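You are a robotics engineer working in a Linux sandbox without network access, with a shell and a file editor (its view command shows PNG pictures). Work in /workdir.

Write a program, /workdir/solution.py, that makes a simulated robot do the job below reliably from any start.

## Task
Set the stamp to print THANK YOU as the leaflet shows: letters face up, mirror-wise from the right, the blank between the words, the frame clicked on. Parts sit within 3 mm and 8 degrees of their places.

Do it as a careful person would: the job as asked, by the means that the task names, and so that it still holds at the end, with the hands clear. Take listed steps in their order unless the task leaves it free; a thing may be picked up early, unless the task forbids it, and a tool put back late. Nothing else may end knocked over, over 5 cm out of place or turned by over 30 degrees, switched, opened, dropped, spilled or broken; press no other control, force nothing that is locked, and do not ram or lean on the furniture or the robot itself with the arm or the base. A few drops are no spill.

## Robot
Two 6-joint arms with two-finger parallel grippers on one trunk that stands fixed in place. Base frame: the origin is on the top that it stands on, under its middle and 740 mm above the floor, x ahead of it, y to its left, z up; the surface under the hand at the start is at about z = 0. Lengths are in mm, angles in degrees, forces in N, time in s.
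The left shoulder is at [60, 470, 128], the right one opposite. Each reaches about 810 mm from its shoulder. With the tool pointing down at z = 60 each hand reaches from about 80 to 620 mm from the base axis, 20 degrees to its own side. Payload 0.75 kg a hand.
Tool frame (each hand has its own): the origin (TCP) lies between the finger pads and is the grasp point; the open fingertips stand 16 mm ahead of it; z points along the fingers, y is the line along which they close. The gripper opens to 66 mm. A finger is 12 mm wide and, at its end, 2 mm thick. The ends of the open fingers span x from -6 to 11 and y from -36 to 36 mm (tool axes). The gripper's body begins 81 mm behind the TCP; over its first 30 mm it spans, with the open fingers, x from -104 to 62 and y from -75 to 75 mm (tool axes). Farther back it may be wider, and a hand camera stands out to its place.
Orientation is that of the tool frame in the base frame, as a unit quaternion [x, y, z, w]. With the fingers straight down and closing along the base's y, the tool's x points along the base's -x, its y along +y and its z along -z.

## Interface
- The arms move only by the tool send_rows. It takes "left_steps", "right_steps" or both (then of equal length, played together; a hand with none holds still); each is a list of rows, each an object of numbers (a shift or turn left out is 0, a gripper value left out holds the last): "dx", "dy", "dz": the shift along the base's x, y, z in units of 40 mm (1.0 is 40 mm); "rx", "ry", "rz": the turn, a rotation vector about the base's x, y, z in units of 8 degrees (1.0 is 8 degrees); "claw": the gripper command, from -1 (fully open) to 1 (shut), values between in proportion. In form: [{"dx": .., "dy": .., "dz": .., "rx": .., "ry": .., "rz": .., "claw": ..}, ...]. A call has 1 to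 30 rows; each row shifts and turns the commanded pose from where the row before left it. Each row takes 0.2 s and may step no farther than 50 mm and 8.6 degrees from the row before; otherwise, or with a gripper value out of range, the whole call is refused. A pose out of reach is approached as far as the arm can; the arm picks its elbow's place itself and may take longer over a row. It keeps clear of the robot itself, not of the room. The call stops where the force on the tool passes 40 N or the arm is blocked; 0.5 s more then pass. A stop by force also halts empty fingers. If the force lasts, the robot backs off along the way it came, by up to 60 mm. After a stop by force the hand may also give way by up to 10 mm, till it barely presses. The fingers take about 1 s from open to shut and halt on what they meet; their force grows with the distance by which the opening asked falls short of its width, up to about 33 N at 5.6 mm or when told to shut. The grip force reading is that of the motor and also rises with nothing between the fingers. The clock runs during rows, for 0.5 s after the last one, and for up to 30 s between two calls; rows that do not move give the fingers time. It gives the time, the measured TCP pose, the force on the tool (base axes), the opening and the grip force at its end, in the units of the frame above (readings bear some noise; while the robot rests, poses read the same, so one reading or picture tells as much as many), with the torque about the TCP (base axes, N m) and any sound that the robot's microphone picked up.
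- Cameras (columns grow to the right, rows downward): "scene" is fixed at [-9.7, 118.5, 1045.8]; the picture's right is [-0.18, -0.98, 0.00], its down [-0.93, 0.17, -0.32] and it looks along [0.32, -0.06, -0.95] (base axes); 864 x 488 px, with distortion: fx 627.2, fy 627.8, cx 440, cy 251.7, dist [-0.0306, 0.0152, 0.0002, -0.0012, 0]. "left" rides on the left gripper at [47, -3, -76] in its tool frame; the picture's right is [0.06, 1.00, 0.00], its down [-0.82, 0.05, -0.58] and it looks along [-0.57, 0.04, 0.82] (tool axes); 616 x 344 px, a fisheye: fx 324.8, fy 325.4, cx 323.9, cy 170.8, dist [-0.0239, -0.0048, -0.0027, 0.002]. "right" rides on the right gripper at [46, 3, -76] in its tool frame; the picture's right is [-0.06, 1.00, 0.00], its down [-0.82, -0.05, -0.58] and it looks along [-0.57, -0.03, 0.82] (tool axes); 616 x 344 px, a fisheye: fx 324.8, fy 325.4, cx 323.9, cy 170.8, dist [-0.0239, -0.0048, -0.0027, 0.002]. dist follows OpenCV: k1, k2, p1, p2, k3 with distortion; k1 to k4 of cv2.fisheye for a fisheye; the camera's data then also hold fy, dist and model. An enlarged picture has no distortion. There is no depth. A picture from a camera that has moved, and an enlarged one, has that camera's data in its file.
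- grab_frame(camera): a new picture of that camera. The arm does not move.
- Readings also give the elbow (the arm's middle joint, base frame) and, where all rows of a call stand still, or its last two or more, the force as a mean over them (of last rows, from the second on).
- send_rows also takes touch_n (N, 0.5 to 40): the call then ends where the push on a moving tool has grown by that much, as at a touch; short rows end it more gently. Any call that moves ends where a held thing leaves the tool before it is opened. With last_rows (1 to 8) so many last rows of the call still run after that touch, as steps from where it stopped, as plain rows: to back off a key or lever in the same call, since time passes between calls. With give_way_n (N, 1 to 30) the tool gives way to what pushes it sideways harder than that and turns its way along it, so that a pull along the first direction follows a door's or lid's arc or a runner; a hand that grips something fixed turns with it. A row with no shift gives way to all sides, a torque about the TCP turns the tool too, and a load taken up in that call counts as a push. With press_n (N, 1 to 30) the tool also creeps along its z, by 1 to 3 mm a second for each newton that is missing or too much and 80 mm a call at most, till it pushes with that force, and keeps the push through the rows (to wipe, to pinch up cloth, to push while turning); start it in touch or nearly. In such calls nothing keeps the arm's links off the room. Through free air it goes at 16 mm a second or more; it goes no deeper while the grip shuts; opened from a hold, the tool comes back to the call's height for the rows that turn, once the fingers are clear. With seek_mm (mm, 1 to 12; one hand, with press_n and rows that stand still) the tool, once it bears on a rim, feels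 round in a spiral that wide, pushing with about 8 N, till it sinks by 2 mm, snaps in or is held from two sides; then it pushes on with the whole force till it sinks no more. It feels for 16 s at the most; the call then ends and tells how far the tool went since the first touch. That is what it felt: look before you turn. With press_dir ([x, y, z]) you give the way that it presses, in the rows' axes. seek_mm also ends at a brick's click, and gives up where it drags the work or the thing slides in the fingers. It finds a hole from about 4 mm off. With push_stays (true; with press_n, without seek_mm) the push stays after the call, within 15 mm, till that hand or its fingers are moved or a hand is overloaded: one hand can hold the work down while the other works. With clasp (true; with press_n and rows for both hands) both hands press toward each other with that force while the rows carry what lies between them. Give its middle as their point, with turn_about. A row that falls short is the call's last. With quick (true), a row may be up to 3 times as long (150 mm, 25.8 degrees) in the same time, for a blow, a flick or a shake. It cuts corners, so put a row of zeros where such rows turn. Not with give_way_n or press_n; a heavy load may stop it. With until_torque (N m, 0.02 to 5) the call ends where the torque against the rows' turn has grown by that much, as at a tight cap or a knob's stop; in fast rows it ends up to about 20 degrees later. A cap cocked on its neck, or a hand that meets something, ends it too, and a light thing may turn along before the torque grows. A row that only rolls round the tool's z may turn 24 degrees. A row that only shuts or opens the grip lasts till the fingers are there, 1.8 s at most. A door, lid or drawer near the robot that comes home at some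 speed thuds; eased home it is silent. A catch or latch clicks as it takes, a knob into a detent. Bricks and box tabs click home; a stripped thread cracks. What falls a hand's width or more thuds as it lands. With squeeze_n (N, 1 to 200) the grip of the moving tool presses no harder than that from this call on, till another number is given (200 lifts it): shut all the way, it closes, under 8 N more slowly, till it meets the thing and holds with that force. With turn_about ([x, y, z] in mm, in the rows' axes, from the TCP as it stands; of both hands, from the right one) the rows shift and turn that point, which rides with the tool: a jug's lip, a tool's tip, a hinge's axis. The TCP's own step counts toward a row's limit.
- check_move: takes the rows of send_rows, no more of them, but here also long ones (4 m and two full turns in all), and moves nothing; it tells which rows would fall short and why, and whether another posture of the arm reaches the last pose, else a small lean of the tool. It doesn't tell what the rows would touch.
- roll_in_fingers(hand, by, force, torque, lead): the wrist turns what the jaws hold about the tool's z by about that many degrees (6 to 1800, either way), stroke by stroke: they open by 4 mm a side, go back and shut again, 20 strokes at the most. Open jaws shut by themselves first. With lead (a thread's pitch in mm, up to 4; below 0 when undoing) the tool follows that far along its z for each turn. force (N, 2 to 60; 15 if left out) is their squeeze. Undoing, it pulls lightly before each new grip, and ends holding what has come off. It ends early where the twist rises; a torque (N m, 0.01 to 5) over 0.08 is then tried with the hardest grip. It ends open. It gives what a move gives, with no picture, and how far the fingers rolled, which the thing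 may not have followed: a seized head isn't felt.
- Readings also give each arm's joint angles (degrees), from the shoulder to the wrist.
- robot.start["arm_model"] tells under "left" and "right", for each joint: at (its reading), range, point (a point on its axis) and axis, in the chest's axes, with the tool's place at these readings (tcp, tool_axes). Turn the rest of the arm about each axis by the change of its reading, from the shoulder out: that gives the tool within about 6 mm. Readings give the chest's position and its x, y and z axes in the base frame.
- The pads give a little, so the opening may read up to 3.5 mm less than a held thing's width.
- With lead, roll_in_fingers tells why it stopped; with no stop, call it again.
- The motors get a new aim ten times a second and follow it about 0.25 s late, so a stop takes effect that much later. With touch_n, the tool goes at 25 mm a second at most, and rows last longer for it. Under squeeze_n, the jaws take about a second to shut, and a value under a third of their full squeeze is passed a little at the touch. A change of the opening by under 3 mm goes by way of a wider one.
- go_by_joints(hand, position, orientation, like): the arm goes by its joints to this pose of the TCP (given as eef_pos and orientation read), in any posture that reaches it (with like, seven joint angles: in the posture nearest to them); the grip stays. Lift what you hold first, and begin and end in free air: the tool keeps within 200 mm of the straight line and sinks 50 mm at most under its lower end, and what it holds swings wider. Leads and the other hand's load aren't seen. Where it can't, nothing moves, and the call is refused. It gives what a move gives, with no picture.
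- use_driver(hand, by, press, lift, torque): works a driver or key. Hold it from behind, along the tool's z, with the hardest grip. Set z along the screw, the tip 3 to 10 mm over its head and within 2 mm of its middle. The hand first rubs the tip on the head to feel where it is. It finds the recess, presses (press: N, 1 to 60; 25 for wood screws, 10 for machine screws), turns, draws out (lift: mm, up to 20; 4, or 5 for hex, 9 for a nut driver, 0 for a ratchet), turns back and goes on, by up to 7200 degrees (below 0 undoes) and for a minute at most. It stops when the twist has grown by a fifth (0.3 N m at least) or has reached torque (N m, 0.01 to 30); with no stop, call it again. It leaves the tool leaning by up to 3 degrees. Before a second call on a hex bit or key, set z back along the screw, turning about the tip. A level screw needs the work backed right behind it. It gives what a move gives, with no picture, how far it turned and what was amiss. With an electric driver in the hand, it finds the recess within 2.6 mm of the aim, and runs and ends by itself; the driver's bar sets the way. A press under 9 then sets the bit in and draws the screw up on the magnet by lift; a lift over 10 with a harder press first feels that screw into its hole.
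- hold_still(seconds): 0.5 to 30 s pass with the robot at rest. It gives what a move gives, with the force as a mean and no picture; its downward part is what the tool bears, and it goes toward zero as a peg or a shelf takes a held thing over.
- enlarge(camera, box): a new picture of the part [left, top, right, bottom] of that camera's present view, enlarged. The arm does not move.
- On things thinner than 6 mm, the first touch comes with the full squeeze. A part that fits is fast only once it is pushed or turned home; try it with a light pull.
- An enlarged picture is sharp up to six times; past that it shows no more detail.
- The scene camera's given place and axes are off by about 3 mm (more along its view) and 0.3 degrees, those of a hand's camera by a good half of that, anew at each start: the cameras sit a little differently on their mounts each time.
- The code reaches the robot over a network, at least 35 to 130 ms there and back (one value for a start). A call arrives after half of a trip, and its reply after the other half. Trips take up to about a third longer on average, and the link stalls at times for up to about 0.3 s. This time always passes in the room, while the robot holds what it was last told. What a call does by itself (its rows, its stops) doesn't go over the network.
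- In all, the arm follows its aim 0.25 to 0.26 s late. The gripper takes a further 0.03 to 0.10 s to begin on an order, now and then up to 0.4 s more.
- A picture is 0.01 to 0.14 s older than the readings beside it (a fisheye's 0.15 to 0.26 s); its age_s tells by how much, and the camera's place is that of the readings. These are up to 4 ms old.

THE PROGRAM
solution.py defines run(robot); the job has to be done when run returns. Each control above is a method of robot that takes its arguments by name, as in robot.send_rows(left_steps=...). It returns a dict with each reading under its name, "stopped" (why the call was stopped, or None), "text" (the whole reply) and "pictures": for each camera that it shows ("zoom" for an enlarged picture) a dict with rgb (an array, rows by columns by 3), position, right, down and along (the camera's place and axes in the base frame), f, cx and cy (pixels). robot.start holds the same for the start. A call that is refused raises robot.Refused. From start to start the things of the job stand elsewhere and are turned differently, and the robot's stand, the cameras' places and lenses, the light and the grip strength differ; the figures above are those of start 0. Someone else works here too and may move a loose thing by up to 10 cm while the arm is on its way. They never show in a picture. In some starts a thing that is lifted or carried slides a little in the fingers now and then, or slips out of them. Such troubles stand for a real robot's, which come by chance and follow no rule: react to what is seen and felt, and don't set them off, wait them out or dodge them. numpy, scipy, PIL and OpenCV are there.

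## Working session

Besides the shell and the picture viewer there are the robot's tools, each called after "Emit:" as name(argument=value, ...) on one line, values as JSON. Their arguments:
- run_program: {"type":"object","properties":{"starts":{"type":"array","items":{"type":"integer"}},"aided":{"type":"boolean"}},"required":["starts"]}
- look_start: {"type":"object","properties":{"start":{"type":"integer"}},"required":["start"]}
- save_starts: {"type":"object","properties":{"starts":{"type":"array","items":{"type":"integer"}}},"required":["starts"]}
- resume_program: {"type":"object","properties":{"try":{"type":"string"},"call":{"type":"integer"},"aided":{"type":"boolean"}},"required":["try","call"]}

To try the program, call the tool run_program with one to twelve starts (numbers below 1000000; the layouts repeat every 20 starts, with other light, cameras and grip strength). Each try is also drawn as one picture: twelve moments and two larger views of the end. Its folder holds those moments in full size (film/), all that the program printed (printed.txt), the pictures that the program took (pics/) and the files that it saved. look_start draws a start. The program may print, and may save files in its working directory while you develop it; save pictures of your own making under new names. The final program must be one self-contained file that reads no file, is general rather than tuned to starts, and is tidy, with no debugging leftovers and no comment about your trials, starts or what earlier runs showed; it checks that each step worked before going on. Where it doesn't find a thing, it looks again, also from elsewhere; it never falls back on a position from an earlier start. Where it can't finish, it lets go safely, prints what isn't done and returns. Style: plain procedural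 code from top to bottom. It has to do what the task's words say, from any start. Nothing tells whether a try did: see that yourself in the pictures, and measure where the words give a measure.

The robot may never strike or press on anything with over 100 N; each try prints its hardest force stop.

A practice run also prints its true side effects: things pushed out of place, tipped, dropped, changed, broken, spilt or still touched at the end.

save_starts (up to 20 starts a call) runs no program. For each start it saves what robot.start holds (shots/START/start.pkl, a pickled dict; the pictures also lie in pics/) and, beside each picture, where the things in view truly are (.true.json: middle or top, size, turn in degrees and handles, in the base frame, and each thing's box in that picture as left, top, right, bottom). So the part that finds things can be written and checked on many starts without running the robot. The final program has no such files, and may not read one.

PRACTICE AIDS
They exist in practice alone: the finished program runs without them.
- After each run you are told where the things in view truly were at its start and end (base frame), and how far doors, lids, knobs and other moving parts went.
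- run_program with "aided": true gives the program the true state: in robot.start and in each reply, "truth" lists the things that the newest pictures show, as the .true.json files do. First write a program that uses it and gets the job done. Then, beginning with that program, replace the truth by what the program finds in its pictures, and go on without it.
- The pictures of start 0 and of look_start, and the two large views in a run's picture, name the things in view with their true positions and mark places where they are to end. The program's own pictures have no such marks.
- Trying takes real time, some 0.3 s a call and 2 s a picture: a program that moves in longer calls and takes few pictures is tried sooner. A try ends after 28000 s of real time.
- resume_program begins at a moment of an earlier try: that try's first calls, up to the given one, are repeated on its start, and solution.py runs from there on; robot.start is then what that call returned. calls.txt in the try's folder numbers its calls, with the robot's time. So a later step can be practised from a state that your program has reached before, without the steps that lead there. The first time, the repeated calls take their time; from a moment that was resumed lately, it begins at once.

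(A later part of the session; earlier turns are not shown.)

```bash
cd /workdir; cat dev/src/10_base.py dev/src/20_models.py
```

```text
"""Set the stamp to THANK YOU and click the frame on.

Lengths are in mm and angles in degrees. A pose is a 4 x 4 matrix in the base frame.
"""
from functools import cache
from itertools import product
from types import SimpleNamespace as Record

import cv2
import numpy as np
from numpy.lib.stride_tricks import sliding_window_view
from scipy.spatial.transform import Rotation

EX, EY, EZ = np.eye(3)
inv = np.linalg.inv
norm = np.linalg.norm


# ---------------------------------------------------------------- poses

def pose(place=(0, 0, 0), axes=np.eye(3)):
    T = np.eye(4)
    T[:3, :3], T[:3, 3] = axes, place
    return T


def turn(vector):
    return cv2.Rodrigues(np.radians(np.array(vector, float)))[0]


def spin(vector):
    return pose(axes=turn(vector))


def apply(T, points):
    return np.asarray(points) @ T[:3, :3].T + T[:3, 3]


def difference(A, B):
    """The shift and the rotation vector that take pose B to pose A."""
    rotation = Rotation.from_matrix(A[:3, :3] @ B[:3, :3].T)
    return np.r_[A[:3, 3] - B[:3, 3], rotation.as_rotvec(degrees=True)]


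def moved(T, step):
    return pose(T[:3, 3] + step[:3], turn(step[3:]) @ T[:3, :3])


def raised(T, height):
    return pose(height * EZ) @ T


def angle(a, b):
    return np.degrees(np.arctan2(norm(np.cross(a, b)), np.dot(a, b)))


def heading(T):
    return np.degrees(np.arctan2(T[1, 0], T[0, 0]))


def corners(low, high):
    return np.array(list(product(*zip(low, high))), float)


# ---------------------------------------------------------------- shapes of the parts
# A block's origin is the middle of its foot's underside; its y is the letter's "up".
# The holder's origin is the middle of the pocket row on its top; the label lies toward -y.
# The origins of the frame and of the board are the middles of their tops.
# The leaflet's origin is the middle of its page's lower edge; its y runs up the page.

WORD = ["T", "H", "A", "N", "K", "blank", "Y", "O", "U"]
SPARES = {"S", "L", "E"}
SYMMETRIC = {"N", "O", "blank", "frame", None}
PITCH = 18.8
POCKET_DEPTH = 10.1
HOLDER_HEIGHT = 25.5
BOARD_HEIGHT = 9.0
LETTER_HEIGHT = 29.0
FRAME_THICKNESS = 6.0
PIN_X = 95.2
BATTEN_HEIGHT = 8.0
BLOCK_MIDDLE = np.array([0, 0, 14.0])
BLOCK_CORNERS = np.vstack([corners((-7, -10.2, 0), (7, 10.2, 11.5)), corners((-6.7, -7.2, 26), (6.7, 7.2, 27.9)),
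                           corners((-4, -5, 29), (4, 5, 29))])
RESTING_TILTS = 0 * EX, 90 * EY, -90 * EY, 101 * EX, -101 * EX, 180 * EX
FRAME_CORNERS = corners((-104, -20, -FRAME_THICKNESS), (104, 20, 0))
FRAME_SEAT = pose((0, 0, FRAME_THICKNESS))
BOARD_BOX = (-310, -120, -BOARD_HEIGHT), (310, 120, 0)


def mirrored(half):
    return half + [(-x, y) for x, y in half[::-1] if x]


def oval(a, b, y=0, start=0, stop=360, count=16):
    t = np.radians(np.linspace(start, stop, count, endpoint=stop - start != 360))
    c, s = np.cos(t), np.sin(t)
    return list(zip(a * np.sign(c) * abs(c) ** .9, y + b * np.sign(s) * abs(s) ** .9))


# Outlines of the mirrored type, as seen from above.
GLYPHS = {
    "T": [mirrored([(4.05, 5.47), (4.05, 3.72), (.98, 3.72), (.98, -5.47)])],
    "H": [mirrored([(2.1, 1.18), (2.1, 5.47), (4.08, 5.47), (4.08, -5.47), (2.1, -5.47), (2.1, -.75)])],
    "A": [mirrored([(1.2, 5.47), (4.66, -5.47), (2.7, -5.47), (1.85, -2.68)]),
          [(0, 3.85), (1.35, -.93), (-1.35, -.93)]],
    "N": [[(4.07, 5.47), (1.75, 5.47), (-2.35, -2.9), (-2.35, 5.47), (-4.07, 5.47), (-4.07, -5.47),
           (-1.75, -5.47), (2.35, 2.9), (2.35, -5.47), (4.07, -5.47)]],
    "K": [[(4.45, 5.47), (2.45, 5.47), (2.45, .55), (-1.85, 5.47), (-4.15, 5.47), (-.05, .85),
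           (-4.45, -5.47), (-2.15, -5.47), (1.3, -.42), (2.45, -1.45), (2.45, -5.47), (4.45, -5.47)]],
    "Y": [mirrored([(0, .85), (2.28, 5.47), (4.38, 5.47), (1, -1), (1, -5.47)])],
    "O": [oval(4.82, 5.5, count=20), oval(2.77, 3.72)],
    "U": [[(-4.15, 5.47)] + oval(4.17, 4.3, -1.2, 180, 360, 9) + [(4.15, 5.47), (2.17, 5.47)]
          + oval(2.17, 2.5, -1.15, 360, 180, 7) + [(-2.17, 5.47)]],
    "S": [[(-3.9, 2.9), (-2.9, 4.7), (-1.5, 5.35), (0, 5.5), (1.7, 5.25), (3.1, 4.3), (3.75, 2.6), (3.2, .9),
           (1.8, -.2), (-1.3, -1.15), (-2.2, -2.1), (-1.8, -3.3), (0, -3.75), (1.6, -3.35), (2.3, -2.2),
           (4.15, -2.5), (3.2, -4.4), (1.8, -5.25), (0, -5.5), (-2, -5.2), (-3.5, -4.1), (-4.17, -2.3),
           (-3.6, -.5), (-2, .6), (1, 1.45), (1.8, 2.5), (1.4, 3.5), (0, 3.9), (-1.4, 3.55), (-2.05, 2.6)]],
    "L": [[(3.52, 5.47), (1.5, 5.47), (1.5, -3.68), (-3.52, -3.68), (-3.52, -5.47), (3.52, -5.47)]],
    "E": [[(3.95, 5.47), (-3.6, 5.47), (-3.6, 3.7), (1.9, 3.7), (1.9, .95), (-3.2, .95), (-3.2, -.82),
           (1.9, -.82), (1.9, -3.68), (-3.95, -3.68), (-3.95, -5.47), (3.95, -5.47)]],
}


def edge(a, b, face1=EZ, face2=EZ, radius=0, spacing=1.5, weight=1):
    """Points along an edge. Columns: place, direction, the two face normals, radius, weight."""
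    a, b = np.array(a, float), np.array(b, float)
    length = norm(b - a)
    along = (b - a) / length
    trim = min(radius + .4, length / 4)
    count = max(1, round((length - 2 * trim) / spacing))
    steps = trim + (length - 2 * trim) * (np.arange(count) + .5) / count
    points = a + steps[:, None] * along - radius * (face1 + face2)
    rest = np.r_[along, face1, face2, radius, weight * min(1, length / spacing)]
    return np.hstack([points, np.tile(rest, (count, 1))])


def polygon_edges(points, z, **style):
    return [edge((*a, z), (*b, z), **style) for a, b in zip(points, points[1:] + points[:1])]


def rectangle_edges(x0, x1, y0, y1, z, **style):
    return polygon_edges([(x0, y0), (x1, y0), (x1, y1), (x0, y1)], z, **style)


def box_edges(low, high, top=True, bottom=True, **style):
    ends, edges = np.array([low, high], float), []
    for k, si, sj in product(range(3), (0, 1), (0, 1)):
        i, j = (k + 1) % 3, (k + 2) % 3
        a, b = ends.copy()
        a[[i, j]] = b[[i, j]] = ends[si, i], ends[sj, j]
        if k == 2 or (top if a[2] == high[2] else bottom):
            edges.append(edge(a, b, np.eye(3)[i] * (2 * si - 1), np.eye(3)[j] * (2 * sj - 1), **style))
    return edges


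def shape(edges, boxes=(), border=None):
    """A part: its edges, the boxes that it fills, and for a large one the border of its top."""
    return Record(edges=np.vstack(edges), border=border,
                  boxes=[(np.add(low, shrink), np.subtract(high, shrink)) for low, high, shrink in boxes])


def border(half, band, tone, middle=(0, 0)):
    """Points just inside and outside a rectangle, and the mix of red, green and blue that is higher inside."""
    ring = np.vstack(rectangle_edges(-1, 1, -1, 1, 0, spacing=.08))[:, :3]
    inside, outside = (ring * [*np.add(half, offset), 0] + [*middle, 0] for offset in (-band, 2 * band))
    return inside, outside, tone


@cache
def block_shape(letter):
    """A block; with the letter None, one whose letter is not known."""
    foot, head = ((-7, -10.4, 0), (7, 10.4, 11.75)), ((-7, -7.4, 11.75), (7, 7.4, 26))
    pad = (-6.7, -7.22, 26), (6.7, 7.22, 27.88)
    edges = box_edges(*foot, radius=1.1) + box_edges(*head, top=letter == "blank", bottom=False, radius=.8)
    boxes = [(*foot, .45), ((-7, -7.4, 0), head[1], .35)]
    if letter != "blank":
        edges += box_edges(*pad, bottom=False)
        for out, across in ((EX, EY), (-EX, EY), (EY, EX), (-EY, EX)):
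            middle, half = out * pad[1] + 26 * EZ, across * pad[1]
            edges.append(edge(middle - half, middle + half, out, out))
        boxes.append(((-6.7, -7.22, 25), pad[1], .05))
    for outline in GLYPHS.get(letter, []):
        edges += polygon_edges(outline, LETTER_HEIGHT)
    return shape(edges, boxes)


def seat(index):
    """The pose, in the holder, of the word's letter with this index: the first is on the right."""
    return pose(((4 - index) * PITCH, 0, -POCKET_DEPTH))


@cache
def holder_shape(seated=()):
    """The holder, with the word's letters that have these indices."""
    body, plate = ((-104, -20, -17.6), (104, 20, 0)), ((-108.4, -42.1, -HOLDER_HEIGHT), (108.4, 26, -19))
    edges = box_edges(*body, bottom=False, spacing=4) + box_edges(*plate, radius=2, spacing=6, weight=.4)
    edges += rectangle_edges(-60.1, 60.1, -39.5, -22.4, -17.6, spacing=3)
    boxes = [(*body, .1), (*plate, .7)]
    for x in PITCH * np.arange(-4, 5):
        edges += rectangle_edges(x - 7.92, x + 7.92, -11.49, 11.49, 0, spacing=3)
    for index in seated:
        block, place = block_shape("blank" if WORD[index] == "blank" else None), seat(index)[:3, 3]
        edges.append(block.edges[::2] * np.r_[np.ones(13), .3] + np.r_[place, np.zeros(11)])
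        boxes += [(low + place, high + place, 0) for low, high in block.boxes]
    return shape(edges, boxes)


@cache
def frame_shape():
    edges = box_edges((-104, -20, -FRAME_THICKNESS), (104, 20, 0), spacing=4)
    edges += rectangle_edges(-83.5, 83.5, -8.5, 8.5, 0, spacing=4)
    boxes = []
    for s in (1, -1):
        edges += rectangle_edges(-82.2, 82.2, 14.5 * s - 1, 14.5 * s + 1, 0, spacing=6)
        edges += polygon_edges([(PIN_X * s + x, y) for x, y in oval(3.55, 3.55, count=12)], 0)
        boxes.append(((-104, 14.25 * s - 5.75, -FRAME_THICKNESS), (104, 14.25 * s + 5.75, 0), .1))
        boxes.append(((93.75 * s - 10.25, -20, -FRAME_THICKNESS), (93.75 * s + 10.25, 20, 0), .1))
    return shape(edges, boxes, border((104, 20), 3, (0, 0, 1)))


@cache
def board_shape():
    edges = []
    for s, z in product((1, -1), (0, -BOARD_HEIGHT)):
        edges += [edge((-310, 120 * s, z), (310, 120 * s, z), EY * s, EY * s if z else EZ, spacing=10),
                  edge((310 * s, -120, z), (310 * s, 120, z), EX * s, EX * s if z else EZ, spacing=4)]
    battens = [((x - 5, y - 29, 0), (x + 5, y + 29, BATTEN_HEIGHT), 0) for x, y in product((-59, 59), (-45, 45))]
    return shape(edges, battens, border(BOARD_BOX[1][:2], 10, (-1, 0, 1)))


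@cache
def leaflet_shape():
    edges = rectangle_edges(-210, 210, 0, 305, 0, spacing=6) + rectangle_edges(55, 196, 53, 97, 0, spacing=6)
    rules = (-201, 142, 201, 142), (-100, 8, -100, 274), (51, 8, 51, 142), (0, 142, 0, 274), (100, 142, 100, 274)
    edges += [edge((x0, y0, 0), (x1, y1, 0), spacing=12) for x0, y0, x1, y1 in rules]
    return shape(edges, [((-210, 0, -4), (210, 305, 0), .5)], border((210, 152), 4, (0, 0, 1), (0, 152)))


def shape_of(thing):
    return frame_shape() if thing.name == "frame" else block_shape(thing.name)


def corners_of(thing):
    return FRAME_CORNERS if thing.name == "frame" else BLOCK_CORNERS


@cache
def hand_points(opening):
    """Points of the hand in the tool's frame, each with the gap that it has to keep."""
    points = [(3 + across * (5 + .22 * back), side * (opening / 2 + out * (2 + .24 * back + .003 * back ** 2)),
               16 - back, .07 * back)
              for back, across, side, out in product((0, 4, 8, 13, 19, 26, 34, 43, 53, 64), (-1, 0, 1), (1, -1), (0, 1))]
    rail, wrist_body = ((-22, -76, -100), (28, 76, -77)), ((-34, -34, -230), (34, 34, -100))
    camera, housing = ((30, -16, -100), (58, 16, -77)), ((-108, -26, -140), (-34, 26, -100))
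    for low, high in (rail, wrist_body, camera, housing):
        axes = [np.linspace(a, b, (b - a) // 18 + 2) for a, b in zip(low, high)]
        points += [(*point, 7) for point in product(*axes)]
    return np.array(points)


def fingers_shape(opening):
    """The fingers' outline as the hand camera sees it, in the tool's frame."""
    edges = []
    for s in (1, -1):
        inner, outer = s * opening / 2, s * (opening / 2 + 2)
        edges += [edge((-1.8, inner, 16), (-8.4, inner + .3 * s, -20), -EZ, -EZ),
                  edge((8.05, outer, 16), (17.15, outer + 8.75 * s, -20), EX, EX),
                  edge((-1.8, inner, 16), (8.05, inner, 16), -EZ, -EZ, spacing=.5)]
    return shape(edges)
```

```bash
cd /workdir; cat dev/src/30_vision.py
```

```text
# ---------------------------------------------------------------- fitting shapes to pictures

# How far a fit may shift along and turn about the base's x, y and z.
FREE = 10, 10, 10, 5, 5, 10
RESTING = 10, 10, .02, .02, .02, 10
LOOSE = 10, 10, 5, 20, 20, 20
PADDING = 130


def make_view(picture):
    axes = np.array([picture["right"], picture["down"], picture["along"]]).T
    return Record(camera=pose(picture["position"], Rotation.from_matrix(axes).as_matrix()),
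                  image=picture["rgb"].astype(np.float32), blurred={}, maps={},
                  focal=picture["f"], centre=np.array([picture["cx"], picture["cy"]]),
                  masked=np.zeros(picture["rgb"].shape[:2], np.uint8), covers=[])


def project(view, points):
    local = (np.asarray(points) - view.camera[:3, 3]) @ view.camera[:3, :3]
    return view.focal * local[..., :2] / np.maximum(local[..., 2:], 1) + view.centre


def back_project(view, pixel, z):
    ray = view.camera[:3, :3] @ np.r_[(pixel - view.centre) / view.focal, 1]
    return view.camera[:3, 3] + ray * (z - view.camera[2, 3]) / ray[2]


def pixels_per_mm(view, point):
    return view.focal / max(1, (point - view.camera[:3, 3]) @ view.camera[:3, 2])


def in_sight(view, points):
    """Which points lie in the picture, clear of the fingers and of the parts that cover them."""
    pixels = project(view, points)
    seen = ((pixels > 3) & (pixels < np.array(view.masked.shape[::-1]) - 4)).all(1)
    seen[seen] = view.masked[tuple(pixels[seen].astype(int).T[::-1])] == 0
    for part, T in view.covers:
        seen &= ~hidden(part, apply(inv(T), points), apply(inv(T), view.camera[:3, 3]))
    return seen


def hidden(part, points, eye):
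    rays = eye - points + 1e-9
    behind = np.zeros(len(points), bool)
    for low, high in part.boxes:
        a, b = (low - points) / rays, (high - points) / rays
        behind |= np.maximum(np.minimum(a, b).max(1), 0) < np.minimum(np.maximum(a, b).min(1), 1)
    return behind


def visible_edges(view, part, T):
    """Where the part's edges should show: points, pixels, normals in the picture and weights."""
    eye = apply(inv(T), view.camera[:3, 3])
    place, along, face1, face2, radius, weight = np.split(part.edges, [3, 6, 9, 12, 13], axis=1)
    sight = (eye - place) / norm(eye - place, axis=1, keepdims=True)
    facing = np.sort([(face1 * sight).sum(1), (face2 * sight).sum(1)], axis=0)
    side = np.cross(along, sight)
    side *= np.sign((side * (face1 + face2)).sum(1, keepdims=True)) / (norm(side, axis=1, keepdims=True) + 1e-9)
    crease = facing[0] > 0
    local = place + radius * np.where(crease[:, None], (face1 + face2) * .707, side)
    keep = (facing[1] > .03) & ~(crease & (facing[0] < .12)) & ~hidden(part, local, eye)
    points = apply(T, local[keep])
    pixels = project(view, points)
    tangent = project(view, points + .1 * along[keep] @ T[:3, :3].T) - pixels
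    normals = tangent[:, ::-1] * [1, -1] / (norm(tangent, axis=1, keepdims=True) + 1e-9)
    return points, pixels, normals, weight[keep, 0]


def sample(image, pixels):
    pixels = pixels.astype(np.float32)
    return cv2.remap(image, pixels[..., 0], pixels[..., 1], cv2.INTER_LINEAR, borderMode=cv2.BORDER_REPLICATE)


def stress_colour(change):
    grey = change.mean(-1, keepdims=True)
    return (grey + 2 * (change - grey)) / np.sqrt(3)


def nearest_edges(view, pixels, normals, spread, scale):
    """For each pixel, how far along its normal the likeliest edge lies, and how distinct that is."""
    step = max(.7, spread / 4)
    reach = int(np.ceil(2.5 * spread / step))
    level = round(2 * np.log2(step)) if step > 1.2 else 0
    if level not in view.blurred:
        view.blurred[level] = cv2.GaussianBlur(view.image, (0, 0), .55 * 2 ** (level / 2)) if level else view.image
    offsets = np.arange(-reach - 1, reach + 2) * step
    line = pixels[:, None] + normals[:, None] * offsets[:, None]
    aside = normals[:, None, ::-1] * [1, -1] * scale
    colours = np.mean([sample(view.blurred[level], line + k * aside) for k in (-.5, -.25, 0, .25, .5)], axis=0)
    slope = norm(stress_colour(colours[:, 2:] - colours[:, :-2]), axis=2) / (colours.mean((1, 2))[:, None] + 25)
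    clarity = slope ** 2 / (slope ** 2 + .05 ** 2)
    before, middle, after = slope[:, :-2], slope[:, 1:-1], slope[:, 2:]
    offsets = offsets[2:-2]
    appeal = clarity[:, 1:-1] * middle ** .25 * (middle >= before) * (middle > after)
    appeal *= np.exp(-.5 * (offsets / spread) ** 2)
    best = np.arange(len(pixels)), appeal.argmax(1)
    bend = np.minimum(before[best] - 2 * middle[best] + after[best], -1e-6)
    fraction = np.clip(.5 * (before[best] - after[best]) / bend, -.5, .5)
    return offsets[best[1]] + step * fraction, clarity[:, 1:-1][best] * (appeal[best] > 0)


def fit(view, part, start, slack=FREE, first_spread=1.5):
    """Move a pose till the part's edges lie on the picture's. The score is the share of edges found."""
    T, prior = start, np.diag(1 / np.square(slack, dtype=float))
    eye, axes = view.camera[:3, 3], view.camera[:3, :3]
    for spread in np.geomspace(first_spread, .15, 7):
        points, pixels, normals, weights = visible_edges(view, part, T)
        seen = in_sight(view, points)
        if seen.sum() < 15:
            return Record(pose=start, score=0, share=0)
        points, pixels, normals, weights = points[seen], pixels[seen], normals[seen], weights[seen]
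        scale = pixels_per_mm(view, points.mean(0))
        spread = max(1, spread * scale)
        offsets, clarity = nearest_edges(view, pixels, normals, spread, scale)
        local = (points - eye) @ axes
        pull = np.c_[normals, -(normals * local[:, :2]).sum(1) / local[:, 2]] * view.focal / local[:, 2:] @ axes.T
        slopes = np.c_[pull, np.radians(np.cross(points - T[:3, 3], pull))]
        back, errors = difference(start, T), offsets
        for width in spread * np.array([1, 1, .5, .5, .5]):
            trust = weights * clarity / (1 + (errors / width) ** 2) ** 2 / (2 * spread ** 2)
            step = np.linalg.solve(slopes.T * trust @ slopes + prior, slopes.T @ (trust * offsets) + prior @ back)
            errors = offsets - slopes @ step
        T = moved(T, step)
    found = clarity * np.exp(-.5 * (errors / max(1, .15 * scale)) ** 2)
    return Record(pose=T, score=found @ weights / weights.sum(), share=seen.mean())


def edge_maps(view, zoom):
    """For each of twelve directions, how much each pixel of the shrunk picture looks like such an edge."""
    if zoom not in view.maps:
        small = cv2.resize(view.image, None, fx=zoom, fy=zoom, interpolation=cv2.INTER_AREA)
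        small = cv2.GaussianBlur(small, (0, 0), .6)
        light = cv2.blur(small.mean(2), (7, 7))[..., None] + 25
        dx, dy = (stress_colour(cv2.Sobel(small, -1, *order) / 4 / light) for order in ((1, 0), (0, 1)))
        power = (dx * dx + dy * dy).sum(2)
        strength = power / (power + .08 ** 2) * (cv2.dilate(cv2.resize(view.masked, small.shape[1::-1]), None) == 0)
        double = np.arctan2(2 * (dx * dy).sum(2), (dx * dx - dy * dy).sum(2))
        maps = [cv2.GaussianBlur(strength * (np.cos(off) + np.cos(2 * off)) / 2, (0, 0), .7)
                for off in (double - k * np.pi / 6 for k in range(12))]
        view.maps[zoom] = np.pad(np.float32(maps), ((0, 0), (PADDING, PADDING), (PADDING, PADDING)))
    return view.maps[zoom]


def slide_search(view, part, guesses, reach, detail=1.6, peaks=1):
    """Slide each guess up to reach mm over the picture, seen at detail px a mm; gives (score, pose), best first."""
    middle = np.mean([apply(T, part.edges[:, :3].mean(0)) for T in guesses], axis=0)
    scale = pixels_per_mm(view, middle)
    zoom = 2 ** (np.clip(round(3 * np.log2(detail / scale)), -15, 0) / 3)
    margin = min(int(reach * zoom * scale) + 2, PADDING // 2)
    windows = sliding_window_view(edge_maps(view, zoom), (2 * margin + 1,) * 2, axis=(1, 2))
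    sparse = Record(edges=part.edges[::len(part.edges) // 400 + 1], boxes=part.boxes)
    found = []
    for T in guesses:
        _, pixels, normals, weights = visible_edges(view, sparse, T)
        cells = np.round((pixels + .5) * zoom - .5).astype(int) + PADDING - margin
        near = ((cells >= 0) & (cells < windows.shape[2:0:-1])).all(1)
        if near.sum() < 15:
            continue
        directions = np.round(np.arctan2(normals[near, 1], normals[near, 0]) * 12 / np.pi).astype(int) % 12
        scores = np.tensordot(np.float32(weights[near] / weights.sum()),
                              windows[directions, cells[near, 1], cells[near, 0]], 1)
        for _ in range(peaks):
            _, score, _, cell = cv2.minMaxLoc(scores)
            place = back_project(view, project(view, middle) + (np.array(cell) - margin) / zoom, middle[2])
            found.append((score, pose(place - middle) @ T))
            cv2.circle(scores, cell, 6, -1, -1)
    return sorted(found, key=lambda hit: -hit[0])


def merit(found):
    return found.score * min(1, .5 + found.share)


def locate(view, part, guesses, reach, slack=FREE, tries=4, peaks=1, detail=1.6):
    """The best fit of the part near any of the guesses."""
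    starts = slide_search(view, part, guesses, reach, detail, peaks)[:tries]
    fits = [fit(view, part, T, slack, 2.4 / detail) for _, T in starts]
    return max(fits, key=merit, default=Record(pose=guesses[0], score=0, share=0))


def read_letter(view, T):
    """The letter on a block at this pose, the pose with that letter's "up", and how clear the reading is."""
    sight = apply(inv(T), view.camera[:3, 3]) - LETTER_HEIGHT * EZ
    sight /= norm(sight)
    x, y = np.meshgrid(*[np.arange(-37, 38) / 5] * 2)
    face = apply(T, np.dstack([x, y, np.full(x.shape, LETTER_HEIGHT)]))
    if sight[2] < .3 or in_sight(view, face[10:-10:5, 10:-10:5].reshape(-1, 3)).mean() < .9:
        return None, T, 0
    sharpness = pixels_per_mm(view, T[:3, 3]) * sight[2]
    patch = sample(view.image, project(view, face))[..., 0]
    dark, light = np.percentile(patch[16:-16, 16:-16], (8, 92))
    if dark > .72 * light:
        return "blank", T, min(1, sharpness / 3)
    ranking = []
    for letter, yaw in product(GLYPHS, range(0, 360, 90 if T[2, 2] > .9 else 180)):
        stencil = np.zeros((59, 59), np.uint8)
        for depth in (0, .55, 1.1):
            outlines = [line @ turn(yaw * EZ)[:2, :2].T + depth * sight[:2] / sight[2] for line in GLYPHS[letter]]
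            stencil |= cv2.fillPoly(stencil * 0, [np.int32(16 * (5 * line + 29)) for line in outlines], 255, 8, 4)
        stencil = cv2.GaussianBlur(-stencil.astype(np.float32), (0, 0), .8 + 3 / sharpness)
        ranking.append((cv2.matchTemplate(patch, stencil, cv2.TM_CCOEFF_NORMED).max(), letter, yaw))
    likeness, letter, yaw = max(ranking)
    rival = max(other for other, name, _ in ranking if name != letter)
    clarity = float(np.clip(min((likeness - .5) / .3, (likeness - rival) / .08, sharpness / 1.5), 0, 1))
    return (letter, T @ spin(yaw * EZ), clarity) if clarity > .15 else (None, T, 0)
```

```bash
cd /workdir; cat dev/src/40_motion.py
```

```text
# ---------------------------------------------------------------- moving the arms
# The joints trail their command by a sag plus or minus a slack, and their readings are off by
# a bias. Sag and slack are learnt from the readings, the bias from the hand camera.

JOINTS = [0, 1, 3, 4, 5, 6]
DOWN = np.diag([-1., 1, -1])
FULL_OPENING = 66.0
WRIST_TO_TOOL = 199.7
LONGEST_STRETCH = 597.0
CARRY_HEIGHT = 66.0


class Mishap(Exception):
    """A move was stopped, or a thing is not where it should be."""


def make_arm(start, hand):
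    model = start["arm_model"][hand]
    at, limits, points, axes = (np.array(model[key], float)[JOINTS] for key in ("at", "range", "point", "axis"))
    chest = pose(start["chest position"], Rotation.from_matrix(np.transpose(start["chest axes"])).as_matrix())
    tool = pose(model["tcp"], Rotation.from_matrix(np.transpose(model["tool_axes"])).as_matrix())
    arm = Record(hand=hand, side=1 if hand == "left" else -1, at=at, limits=limits,
                 points=apply(chest, points), axes=axes / norm(axes, axis=1, keepdims=True) @ chest[:3, :3].T,
                 tool=chest @ tool, bias=np.zeros(6), doubt=np.diag(np.square([1.2, 1.2, 1.2, 4, 4, 4])),
                 sag=np.array([0, -1, -.5, 0, -.15, 0]), slack=np.array([.33, .65, .5, .1, .15, .25]),
                 load=None, held=None, grip=None)
    take_reading(arm, start)
    arm.mount = inv(forward(arm, arm.joints)[0]) @ make_view(start["pictures"][hand]).camera
    return arm


def forward(arm, joints):
    """The tool's pose at these joint angles, and its change per degree of each joint."""
    T, points, axes = np.eye(4), [], []
    for point, axis, change in zip(arm.points, arm.axes, joints - arm.at):
        points.append(apply(T, point))
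        axes.append(T[:3, :3] @ axis)
        rotation = turn(axis * change)
        T = T @ pose(point - rotation @ point, rotation)
    T = T @ arm.tool
    return T, np.c_[np.radians(np.cross(axes, T[:3, 3] - np.array(points))), axes].T


def inverse(arm, T, joints):
    for _ in range(25):
        now, slopes = forward(arm, joints)
        step = np.linalg.solve(slopes, difference(T, now))
        joints = joints + step * min(1, 25 / (abs(step).max() + 1e-9))
        if abs(step).max() < .01:
            break
    return joints


def wrist(T):
    return T[:3, 3] - WRIST_TO_TOOL * T[:3, 2]


def stretch(arm, T):
    return norm(wrist(T) - arm.points[1])


def posture(arm, T, margin=0):
    """The true joint angles that hold the tool at T with the elbow up, or None."""
    if stretch(arm, T) > LONGEST_STRETCH:
        return None
    out = wrist(T) - arm.points[1]
    joints = np.array([-np.degrees(np.arctan2(out[1], out[0])), 30, 60, 0, 90, 0])
    joints[5] = -heading(inv(forward(arm, joints)[0]) @ T)
    joints = (inverse(arm, T, joints) + 180) % 360 - 180
    inside = (abs(joints - arm.bias - arm.limits.mean(1)) < np.ptp(arm.limits, axis=1) / 2 - margin).all()
    return joints if inside and norm(difference(T, forward(arm, joints)[0])) < .1 else None


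def take_reading(arm, reply):
    """The joint angles are rounded more coarsely than the tool's place, which refines them."""
    joints = np.array(reply[arm.hand + "_joint angles"])[JOINTS]
    T, slopes = forward(arm, joints)
    arm.joints = joints + np.linalg.pinv(slopes[:3]) @ (reply[arm.hand + "_eef_pos"] - T[:3, 3])
    arm.opening = reply[arm.hand + "_gripper_width"]


def tool_pose(arm):
    return forward(arm, arm.joints + arm.bias)[0]


def go_home(job, arm):
    """Go out of the scene camera's view by an absolute order, which makes the commanded pose known."""
    arm.command = home(arm)
    quaternion = Rotation.from_matrix(arm.command[:3, :3]).as_quat()
    take_reading(arm, job.robot.go_by_joints(hand=arm.hand, position=arm.command[:3, 3].tolist(),
                                             orientation=quaternion.tolist()))


def home(arm):
    return pose(arm.points[1] + [220, 20 * arm.side, 130], DOWN)


def send(job, arm, aims, opening=None, rest=0, **options):
    """Command these poses one after the other, then rest for some rows."""
    rows = []
    for aim in aims:
        step = difference(aim, arm.command)
        count = int(max(norm(step[:3]) / 49, norm(step[3:]) / 8.4)) + 1
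        rows += [step / count / [40, 40, 40, 8, 8, 8]] * count
        arm.command = aim
    rows = [dict(zip(("dx", "dy", "dz", "rx", "ry", "rz"), map(float, row))) for row in rows + [np.zeros(6)] * rest]
    if opening is not None:
        rows[0]["claw"] = float(1 - 2 * opening / FULL_OPENING)
    for first in range(0, len(rows), 30):
        reply = job.robot.send_rows(**{arm.hand + "_steps": rows[first:first + 30]}, **options)
        take_reading(arm, reply)
        job.clicked |= "snap" in reply["text"]
        if reply["stopped"]:
            arm.command = forward(arm, arm.joints)[0]
            raise Mishap(reply["stopped"])


def follow(job, arm, path, free=True, **options):
    """Lead the joints through these true angles; in free air, learn how they trail."""
    joints, way, aims = arm.joints, np.zeros(6), []
    lead = inverse(arm, arm.command, joints) - joints
    for target in path:
        target = target - arm.bias
        moving = abs(target - joints) > .02
        way = np.where(moving, np.sign(target - joints), way)
        lead = np.where(moving, arm.sag + way * arm.slack, lead)
        joints = np.where(moving, target, joints)
        aims.append(forward(arm, joints + lead)[0])
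    send(job, arm, aims, **options)
    if free:
        short = np.clip(joints - arm.joints, -.5, .5) * abs(way)
        arm.sag = arm.sag + .4 * short
        arm.slack = np.clip(arm.slack + .2 * way * short, .05, 1.2)


def within_reach(arm, T):
    out = wrist(T) - arm.points[1]
    return pose(out * min(0, LONGEST_STRETCH / norm(out) - 1)) @ T


def line(arm, joints, goal, stride):
    """Joint angles along the straight way from a posture to a pose nearby."""
    start, path = forward(arm, joints)[0], []
    step = difference(goal, start)
    count = int(max(norm(step[:3]) / stride, norm(step[3:]) / 6)) + 1
    for share in np.arange(1, count + 1) / count:
        joints = inverse(arm, within_reach(arm, moved(start, step * share)), joints)
        path.append(joints)
    return path


def glide(job, arm, *goals, stride=20, **options):
    path = [arm.joints + arm.bias]
    for goal in goals:
        path += line(arm, path[-1], goal, stride)
    follow(job, arm, path[1:], **options)


def steer(job, arm, goals, **options):
    """Bring the held part to these poses by turning the wrist, which has little slack, and sinking."""
    tool, joints, path = tool_pose(arm), arm.joints + arm.bias, []
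    for goal in goals:
        pivot = pose(wrist(tool))
        twist = difference(goal, tool @ arm.held)[5]
        tool = pivot @ spin(twist * EZ) @ inv(pivot) @ tool
        place = (tool @ arm.held)[:3, 3]
        tilt = np.degrees(np.cross(EZ, goal[:3, 3] - place) / (place[2] - pivot[2, 3]))
        tool = pivot @ spin(tilt) @ inv(pivot) @ tool
        tool = raised(tool, goal[2, 3] - (tool @ arm.held)[2, 3])
        joints = inverse(arm, within_reach(arm, tool), joints)
        path.append(joints)
    follow(job, arm, path, **options)


def sweep(arm, start, goal):
    """Joint angles between two postures: the tool goes straight and turns as the joints do."""
    a, b = forward(arm, start)[0], forward(arm, goal)[0]
    turns = [forward(arm, start + (goal - start) * share)[0] for share in np.linspace(0, 1, 5)]
    turning = sum(norm(difference(x, y)[3:]) for x, y in zip(turns, turns[1:]))
    count = int(max(norm(b[:3, 3] - a[:3, 3]) / 38, turning / 7.5)) + 1
    path = []
    for share in np.arange(1, count + 1) / count:
        joints = start + (goal - start) * share
        T = pose(a[:3, 3] + (b[:3, 3] - a[:3, 3]) * share, forward(arm, joints)[0][:3, :3])
        path.append(inverse(arm, within_reach(arm, T), joints))
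    return path


def climb(arm, joints, pull):
    """Joint angles from a posture up to the carrying height, and then some way toward the open table."""
    T = forward(arm, joints)[0]
    lowest = apply(T, hand_points(30)[:, :3])[:, 2].min()
    if arm.load:
        lowest = min(lowest, apply(T @ arm.held, corners_of(arm.load))[:, 2].min())
    path = [joints]
    if lowest < CARRY_HEIGHT - 3:
        T = raised(T, CARRY_HEIGHT - lowest)
        path += line(arm, joints, T, 26)
    if pull:
        toward = np.r_[(260, 200 * arm.side) - T[:2, 3], 0]
        path += line(arm, path[-1], pose(toward * min(1, pull / norm(toward))) @ T, 38)
    return path


def travel(job, arm, goal, **options):
    """Go to a pose by way of the carrying height, turning where there is room; the other arm makes way."""
    if job.busy not in (None, arm):
        park(job, job.busy)
    job.busy, end = arm, posture(arm, goal)
    if end is None:
        raise Mishap("a pose is out of reach")
    walls, routes = obstacles(job, arm.load), []
    for pull in (0, 60, 120, 200):
        out, back = climb(arm, arm.joints + arm.bias, pull), climb(arm, end, pull)
        across = sweep(arm, out[-1], back[-1])
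        gap = min(clearance(walls, forward(arm, joints)[0], 40) for joints in across)
        routes.append((gap, out[1:] + across + back[-2::-1]))
        if gap > 6:
            break
    follow(job, arm, max(routes, key=lambda route: route[0])[1], **options)


def park(job, arm):
    travel(job, arm, home(arm), opening=None if arm.load else FULL_OPENING)
    job.busy = None


def hand_view(job, arm, points, margin=15):
    """An enlarged picture of the hand camera around these points, with the fingers masked."""
    lens = job.robot.start["pictures"][arm.hand]
    local = apply(inv(tool_pose(arm) @ arm.mount), points)
    aside = norm(local[:, :2], axis=1, keepdims=True) + 1e-9
    pixels = lens["f"] * np.arctan2(aside, local[:, 2:]) * local[:, :2] / aside + [lens["cx"], lens["cy"]]
    size = np.array(lens["rgb"].shape[1::-1])
    side = np.clip(np.ptp(pixels, axis=0).max() + 2 * margin * lens["f"] / np.median(local[:, 2]), 110, size[1])
    low = np.clip((pixels.min(0) + pixels.max(0) - side) / 2, 0, size - side)
    box = [int(value) for value in (*low, *(low + side))]
    view = make_view(job.robot.enlarge(camera=arm.hand, box=box)["pictures"]["zoom"])
    arm.joints = inverse(arm, view.camera @ inv(arm.mount), arm.joints)
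    view.camera = tool_pose(arm) @ arm.mount
    for side in (1, -1):
        inner = arm.opening / 2 + 1
        finger = np.vstack([corners((-2.5, inner, 16), (9.5, inner + 3, 16)),
                            corners((-19, inner + 2, -60), (28, inner + 30, -60))]) * [1, side, 1]
        outline = cv2.convexHull(project(view, apply(tool_pose(arm), finger)).astype(np.int32))
        cv2.fillConvexPoly(view.masked, outline, 1)
    return view


def calibrate_mount(job, arm):
    """Find where the hand camera truly sits from how it sees the open fingers."""
    part = fingers_shape(arm.opening)
    view, tool = hand_view(job, arm, apply(tool_pose(arm), part.edges[:, :3])), tool_pose(arm)
    view.masked[:] = 0
    guesses = [pose(depth * view.camera[:3, 2]) @ tool for depth in (-8, -4, 0, 4, 8)]
    found = locate(view, part, guesses, 4, (4, 4, 4, .05, .05, .05))
    if found.score > .5:
        arm.mount = inv(found.pose) @ view.camera


def learn_bias(arm, seen, known, spread):
    """Update the joints' bias from a part seen at one pose and known to be at another.

    Gives the part's pose as seen with the new bias.
    """
    tool, slopes = forward(arm, arm.joints + arm.bias)
    slopes[:3] += np.radians(np.cross(slopes[3:].T, seen[:3, 3] - tool[:3, 3])).T
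    arm.doubt = arm.doubt + np.diag(np.square([.1, .15, .15, .3, .3, .3]))
    gain = arm.doubt @ slopes.T @ inv(slopes @ arm.doubt @ slopes.T + np.diag(np.square(spread)))
    arm.bias = arm.bias + gain @ difference(known, seen)
    arm.doubt = arm.doubt - gain @ slopes @ arm.doubt
    return tool_pose(arm) @ inv(tool) @ seen
```

```bash
cd /workdir; cat dev/src/45_plan.py
```

```text
# ---------------------------------------------------------------- choosing grips and places

WORK_AREA = (40, -410), (520, 410)
LOOK_BACK = pose((5, 0, -60))


def grid(step, area=WORK_AREA):
    axes = [np.linspace(a, b, 2 * int(np.ceil((b - a) / step)) + 1)[1::2] for a, b in zip(*area)]
    return np.array([(x, y, 0) for x, y in product(*axes)])


def board_margin(job, points):
    """How far inside the board's outline the points lie."""
    return (BOARD_BOX[1][:2] - abs(apply(inv(job.board), points)[..., :2])).min(-1)


def surface(job, point):
    return BOARD_HEIGHT if board_margin(job, point) > 0 else 0.


def lying_on(height, T, points=BLOCK_CORNERS):
    """The pose, lowered or lifted till the lowest of its points is at this height."""
    return raised(T, height - apply(T, points)[:, 2].min())


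def known_parts(job, ignored=None):
    """The shapes and poses of the things that have been found."""
    things = [thing for thing in job.blocks + [job.frame] if thing is not None and thing is not ignored]
    parts = [(holder_shape(job.seated), job.holder), (leaflet_shape(), job.leaflet)]
    return [part for part in parts if part[1] is not None] + [(shape_of(thing), thing.pose) for thing in things]


def obstacles(job, ignored=None, floor=True):
    """Boxes to keep out of. Beside the work area, nothing has been looked at, so the hands stay high there."""
    boxes = [(T, *box) for part, T in known_parts(job, ignored) + [(board_shape(), job.board)] for box in part.boxes]
    boxes += [(np.eye(4), (-45, -45, 0), (45, 45, 90)), (np.eye(4), (-25, -25, 0), (25, 25, 900))]
    if job.leaflet is not None:
        boxes.append((job.leaflet, (-216, 20, -60), (216, 311, 6)))
    for arm in job.arms:
        foot = pose(arm.points[1] * [1, 1, 0])
        boxes += [(foot, (-60, -60, 0), (60, 60, 165)), (foot, (-85, -85, 0), (85, 85, 20))]
        side = max([WORK_AREA[1][1]] + [arm.side * block.pose[1, 3] + 30 for block in job.blocks])
        boxes.append((pose((350, arm.side * (side + 200), 0)), (-160, -200, 0), (250, 200, 52)))
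    if floor:
        boxes += [(np.eye(4), (-900, -900, -500), (900, 900, 0)), (job.board, *BOARD_BOX)]
    poses, lows, highs = (np.array(column, float) for column in zip(*boxes))
    return Record(into=inv(poses), middles=(lows + highs) / 2, halves=(highs - lows) / 2, efforts={})


def distances(walls, points):
    local = points @ walls.into[:, :3, :3].transpose(0, 2, 1) + (walls.into[:, :3, 3] - walls.middles)[:, None]
    outside = np.maximum(abs(local) - walls.halves[:, None], 0)
    return np.sqrt(np.einsum("knj,knj->kn", outside, outside).min(0))


def clearance(walls, T, opening):
    points = hand_points(opening)
    return (distances(walls, apply(T, points[:, :3])) - points[:, 3]).min()


@cache
def block_grips():
    """Poses of the tool on a block. Only those that close along its y leave room for its neighbours."""
    grips = []
    for yaw, pitch, back in product((0, 90, 180, 270), range(-180, 180, 6), (0, 4)):
        across = yaw % 180 == 90
        height = 14 + 7 * np.cos(np.radians(pitch)) if across else 21
        if across or abs(pitch) <= 96:
            tool = pose(height * EZ, turn(yaw * EZ) @ turn(pitch * EY) @ DOWN) @ pose((-3, 0, -10.5 - back))
            grips.append(Record(pose=tool, opening=26, width=14, inserts=not across and abs(pitch) <= 24,
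                                cost=2 * back + .3 * np.clip(pitch, 0, 24)))
    return grips


@cache
def frame_grips():
    return [Record(pose=pose((x, 0, -depth), turn(yaw * EZ) @ turn(pitch * EY) @ DOWN) @ pose((-3, 0, -16)),
                   opening=54, width=39, inserts=True, cost=.4 * abs(x) + abs(pitch) + 4 * (7 - depth))
            for x, yaw, pitch, depth in product((0, -25, 25, -50, 50), (0, 180), (0, -12, 12, -22), (7, 4))]


def grips_of(thing):
    return frame_grips() if thing.name == "frame" else block_grips()


def at_carrying_height(T):
    return raised(T, max(0, CARRY_HEIGHT + 30 - T[2, 3]))


def strain(arm, T):
    """The cost of leaning the tool and of stretching the arm."""
    lean, reach = np.degrees(np.arccos(np.clip(-T[2, 2], -1, 1))), stretch(arm, at_carrying_height(T))
    if lean > 46 or reach > LONGEST_STRETCH - 5:
        return np.inf
    return lean / 3 + max(0, lean - 30) + .7 * max(0, reach - 550)


def hindrance(walls, arm, T, opening):
    """The cost of coming near other things with the tool at T or on its way there."""
    key = arm.hand, opening, T.round(2).tobytes()
    if key not in walls.efforts:
        gap = min(clearance(walls, way, opening) for way in (T, T @ pose(-20 * EZ), T @ LOOK_BACK, raised(T, 30)))
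        possible = gap > .5 and all(posture(arm, way, 10) is not None for way in (T, at_carrying_height(T)))
        walls.efforts[key] = 30 / gap if possible else np.inf
    return walls.efforts[key]


def cheapest(walls, options):
    """The best of the options (cost, arm, opening, tool poses, anything), with its whole cost; or None."""
    rough = [cost + sum(strain(arm, T) for T in poses) for cost, arm, _, poses, _ in options]
    lowest, best = np.inf, None
    for number in np.argsort(rough):
        cost = rough[number]
        if cost >= lowest:
            break
        _, arm, opening, poses, detail = options[number]
        for T in poses:
            cost += hindrance(walls, arm, T, opening) if cost < lowest else 0
        if cost < lowest:
            lowest, best = cost, Record(cost=cost, arm=arm, poses=poses, detail=detail)
    return best


def holds(job, thing, T, test=lambda grip: True):
    return [(arm, grip) for arm, grip in product(job.arms, grips_of(thing))
            if test(grip) and (T[2, :3] @ grip.pose[:3, 2]) < -.69 and strain(arm, T @ grip.pose) < np.inf]


def plan_insertion(job, walls, thing, T, seats):
    """The best way to take a thing that lies at T straight to one of its seats in the holder."""
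    above = pose(4 * EZ) if thing.name == "frame" else np.eye(4)
    return cheapest(walls, [(grip.cost, arm, grip.opening, (T @ grip.pose, job.holder @ above @ goal @ grip.pose),
                             Record(grip=grip, seat=goal))
                            for arm, grip in holds(job, thing, T, lambda grip: grip.inserts) for goal in seats])


def free_poses(job, thing, tilts):
    """Poses in which a thing could rest on clear and level ground."""
    walls, points = obstacles(job, thing, floor=False), corners_of(thing)
    outline, centring = shape_of(thing).edges[::12, :3], pose(-points.mean(0))
    places = grid(35, ((130, -260), (440, 260)))
    room = distances(walls, places + 20 * EZ)
    order = np.argsort(norm((places - [270, 0, 0]) * [.06, .12, 0], axis=1) - np.minimum(room, 75))
    chosen, poses = [], []
    for place in places[order]:
        if len(chosen) < 7 and all(norm(place - other) > 60 for other in chosen):
            fitting = []
            for tilt, yaw in product(tilts, range(0, 360, 30)):
                T = lying_on(surface(job, place), pose(place) @ spin(yaw * EZ) @ spin(tilt) @ centring, points)
                margins = board_margin(job, apply(T, outline))
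                if (margins.min() > 10 or margins.max() < -14) and distances(walls, apply(T, outline)).min() > 14:
                    fitting.append(T)
            poses += fitting
            chosen += [place] * bool(fitting)
    return poses


def release_pose(thing, rest, held):
    """The tool's pose for setting a thing down; a block is left tipped, to right itself, where that saves lean."""
    tool, points = rest @ inv(held), corners_of(thing)
    lean = np.degrees(np.arctan2(tool[2, 0], -tool[2, 2]))
    tip = np.sign(lean) * np.clip(abs(lean) - 32, 0, 16)
    middle = pose(apply(rest, points.mean(0)))
    tool = middle @ spin(-tip * tool[:3, 1]) @ inv(middle) @ tool
    tips = corners((-3, -10, 18), (9, 10, 18))
    return lying_on(apply(rest, points)[:, 2].min(), tool, np.vstack([apply(held, points), tips])), abs(tip)


def plan_transfer(job, walls, thing, targets):
    """The best way to set a thing down in one of the targets (cost of going on from there, pose)."""
    options = []
    for arm, grip in holds(job, thing, thing.pose):
        for cost, rest in targets:
            if rest[2, :3] @ grip.pose[:3, 2] < -.46:
                tool, tip = release_pose(thing, rest, inv(grip.pose))
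                options.append((cost + tip + grip.cost, arm, grip.opening, (thing.pose @ grip.pose, tool),
                                Record(grip=grip, seat=None, rest=rest)))
    return cheapest(walls, options)


def plan_move(job, thing, seats):
    """Straight to the seat if that is easy; else by way of a free place, standing or, failing that, lying."""
    walls = obstacles(job, thing)
    direct = plan_insertion(job, walls, thing, thing.pose, seats)
    if direct and direct.cost < 65:
        return direct
    onward = [(plan_insertion(job, walls, thing, T, seats), T) for T in free_poses(job, thing, RESTING_TILTS[:1])]
    targets = [(25 + plan.cost if seats else 0, T) for plan, T in onward if plan or not seats]
    plans = [plan for plan in (direct, plan_transfer(job, walls, thing, targets)) if plan]
    if plans or thing.name == "frame":
        return min(plans, key=lambda plan: plan.cost, default=None)
    targets = []
    for T in free_poses(job, thing, RESTING_TILTS[1:5])[::5]:
        righting = holds(job, thing, T, lambda grip: grip.pose[2, 2] < -.5)
        plan = cheapest(walls, [(0, arm, grip.opening, (T @ grip.pose,), None) for arm, grip in righting])
        targets += [(plan.cost, T)] if plan else []
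    return plan_transfer(job, walls, thing, targets)


def plan_look(job, point, distance, arms, facing=EZ, along=None):
    """A pose from which a hand camera sees a point, if it can be from the side that faces a direction."""
    options = []
    for arm, yaw, pitch in product(arms, range(0, 360, 30), (-42, -28, -14, 0, 14)):
        T = pose(point, turn(yaw * EZ) @ turn(pitch * EY) @ DOWN) @ pose((.36 * distance - 20, 0, -distance))
        cost = 2 * max(0, angle((T @ arm.mount)[:3, 3] - point, facing) - 45) + 15 * (arm is not job.busy)
        cost += .05 * norm(difference(T, tool_pose(arm))[3:])
        if along is not None:
            cost += 30 * abs(T[:3, 1] @ along)
        options.append((cost, arm, FULL_OPENING, (T,), None))
    return cheapest(obstacles(job), options)
```

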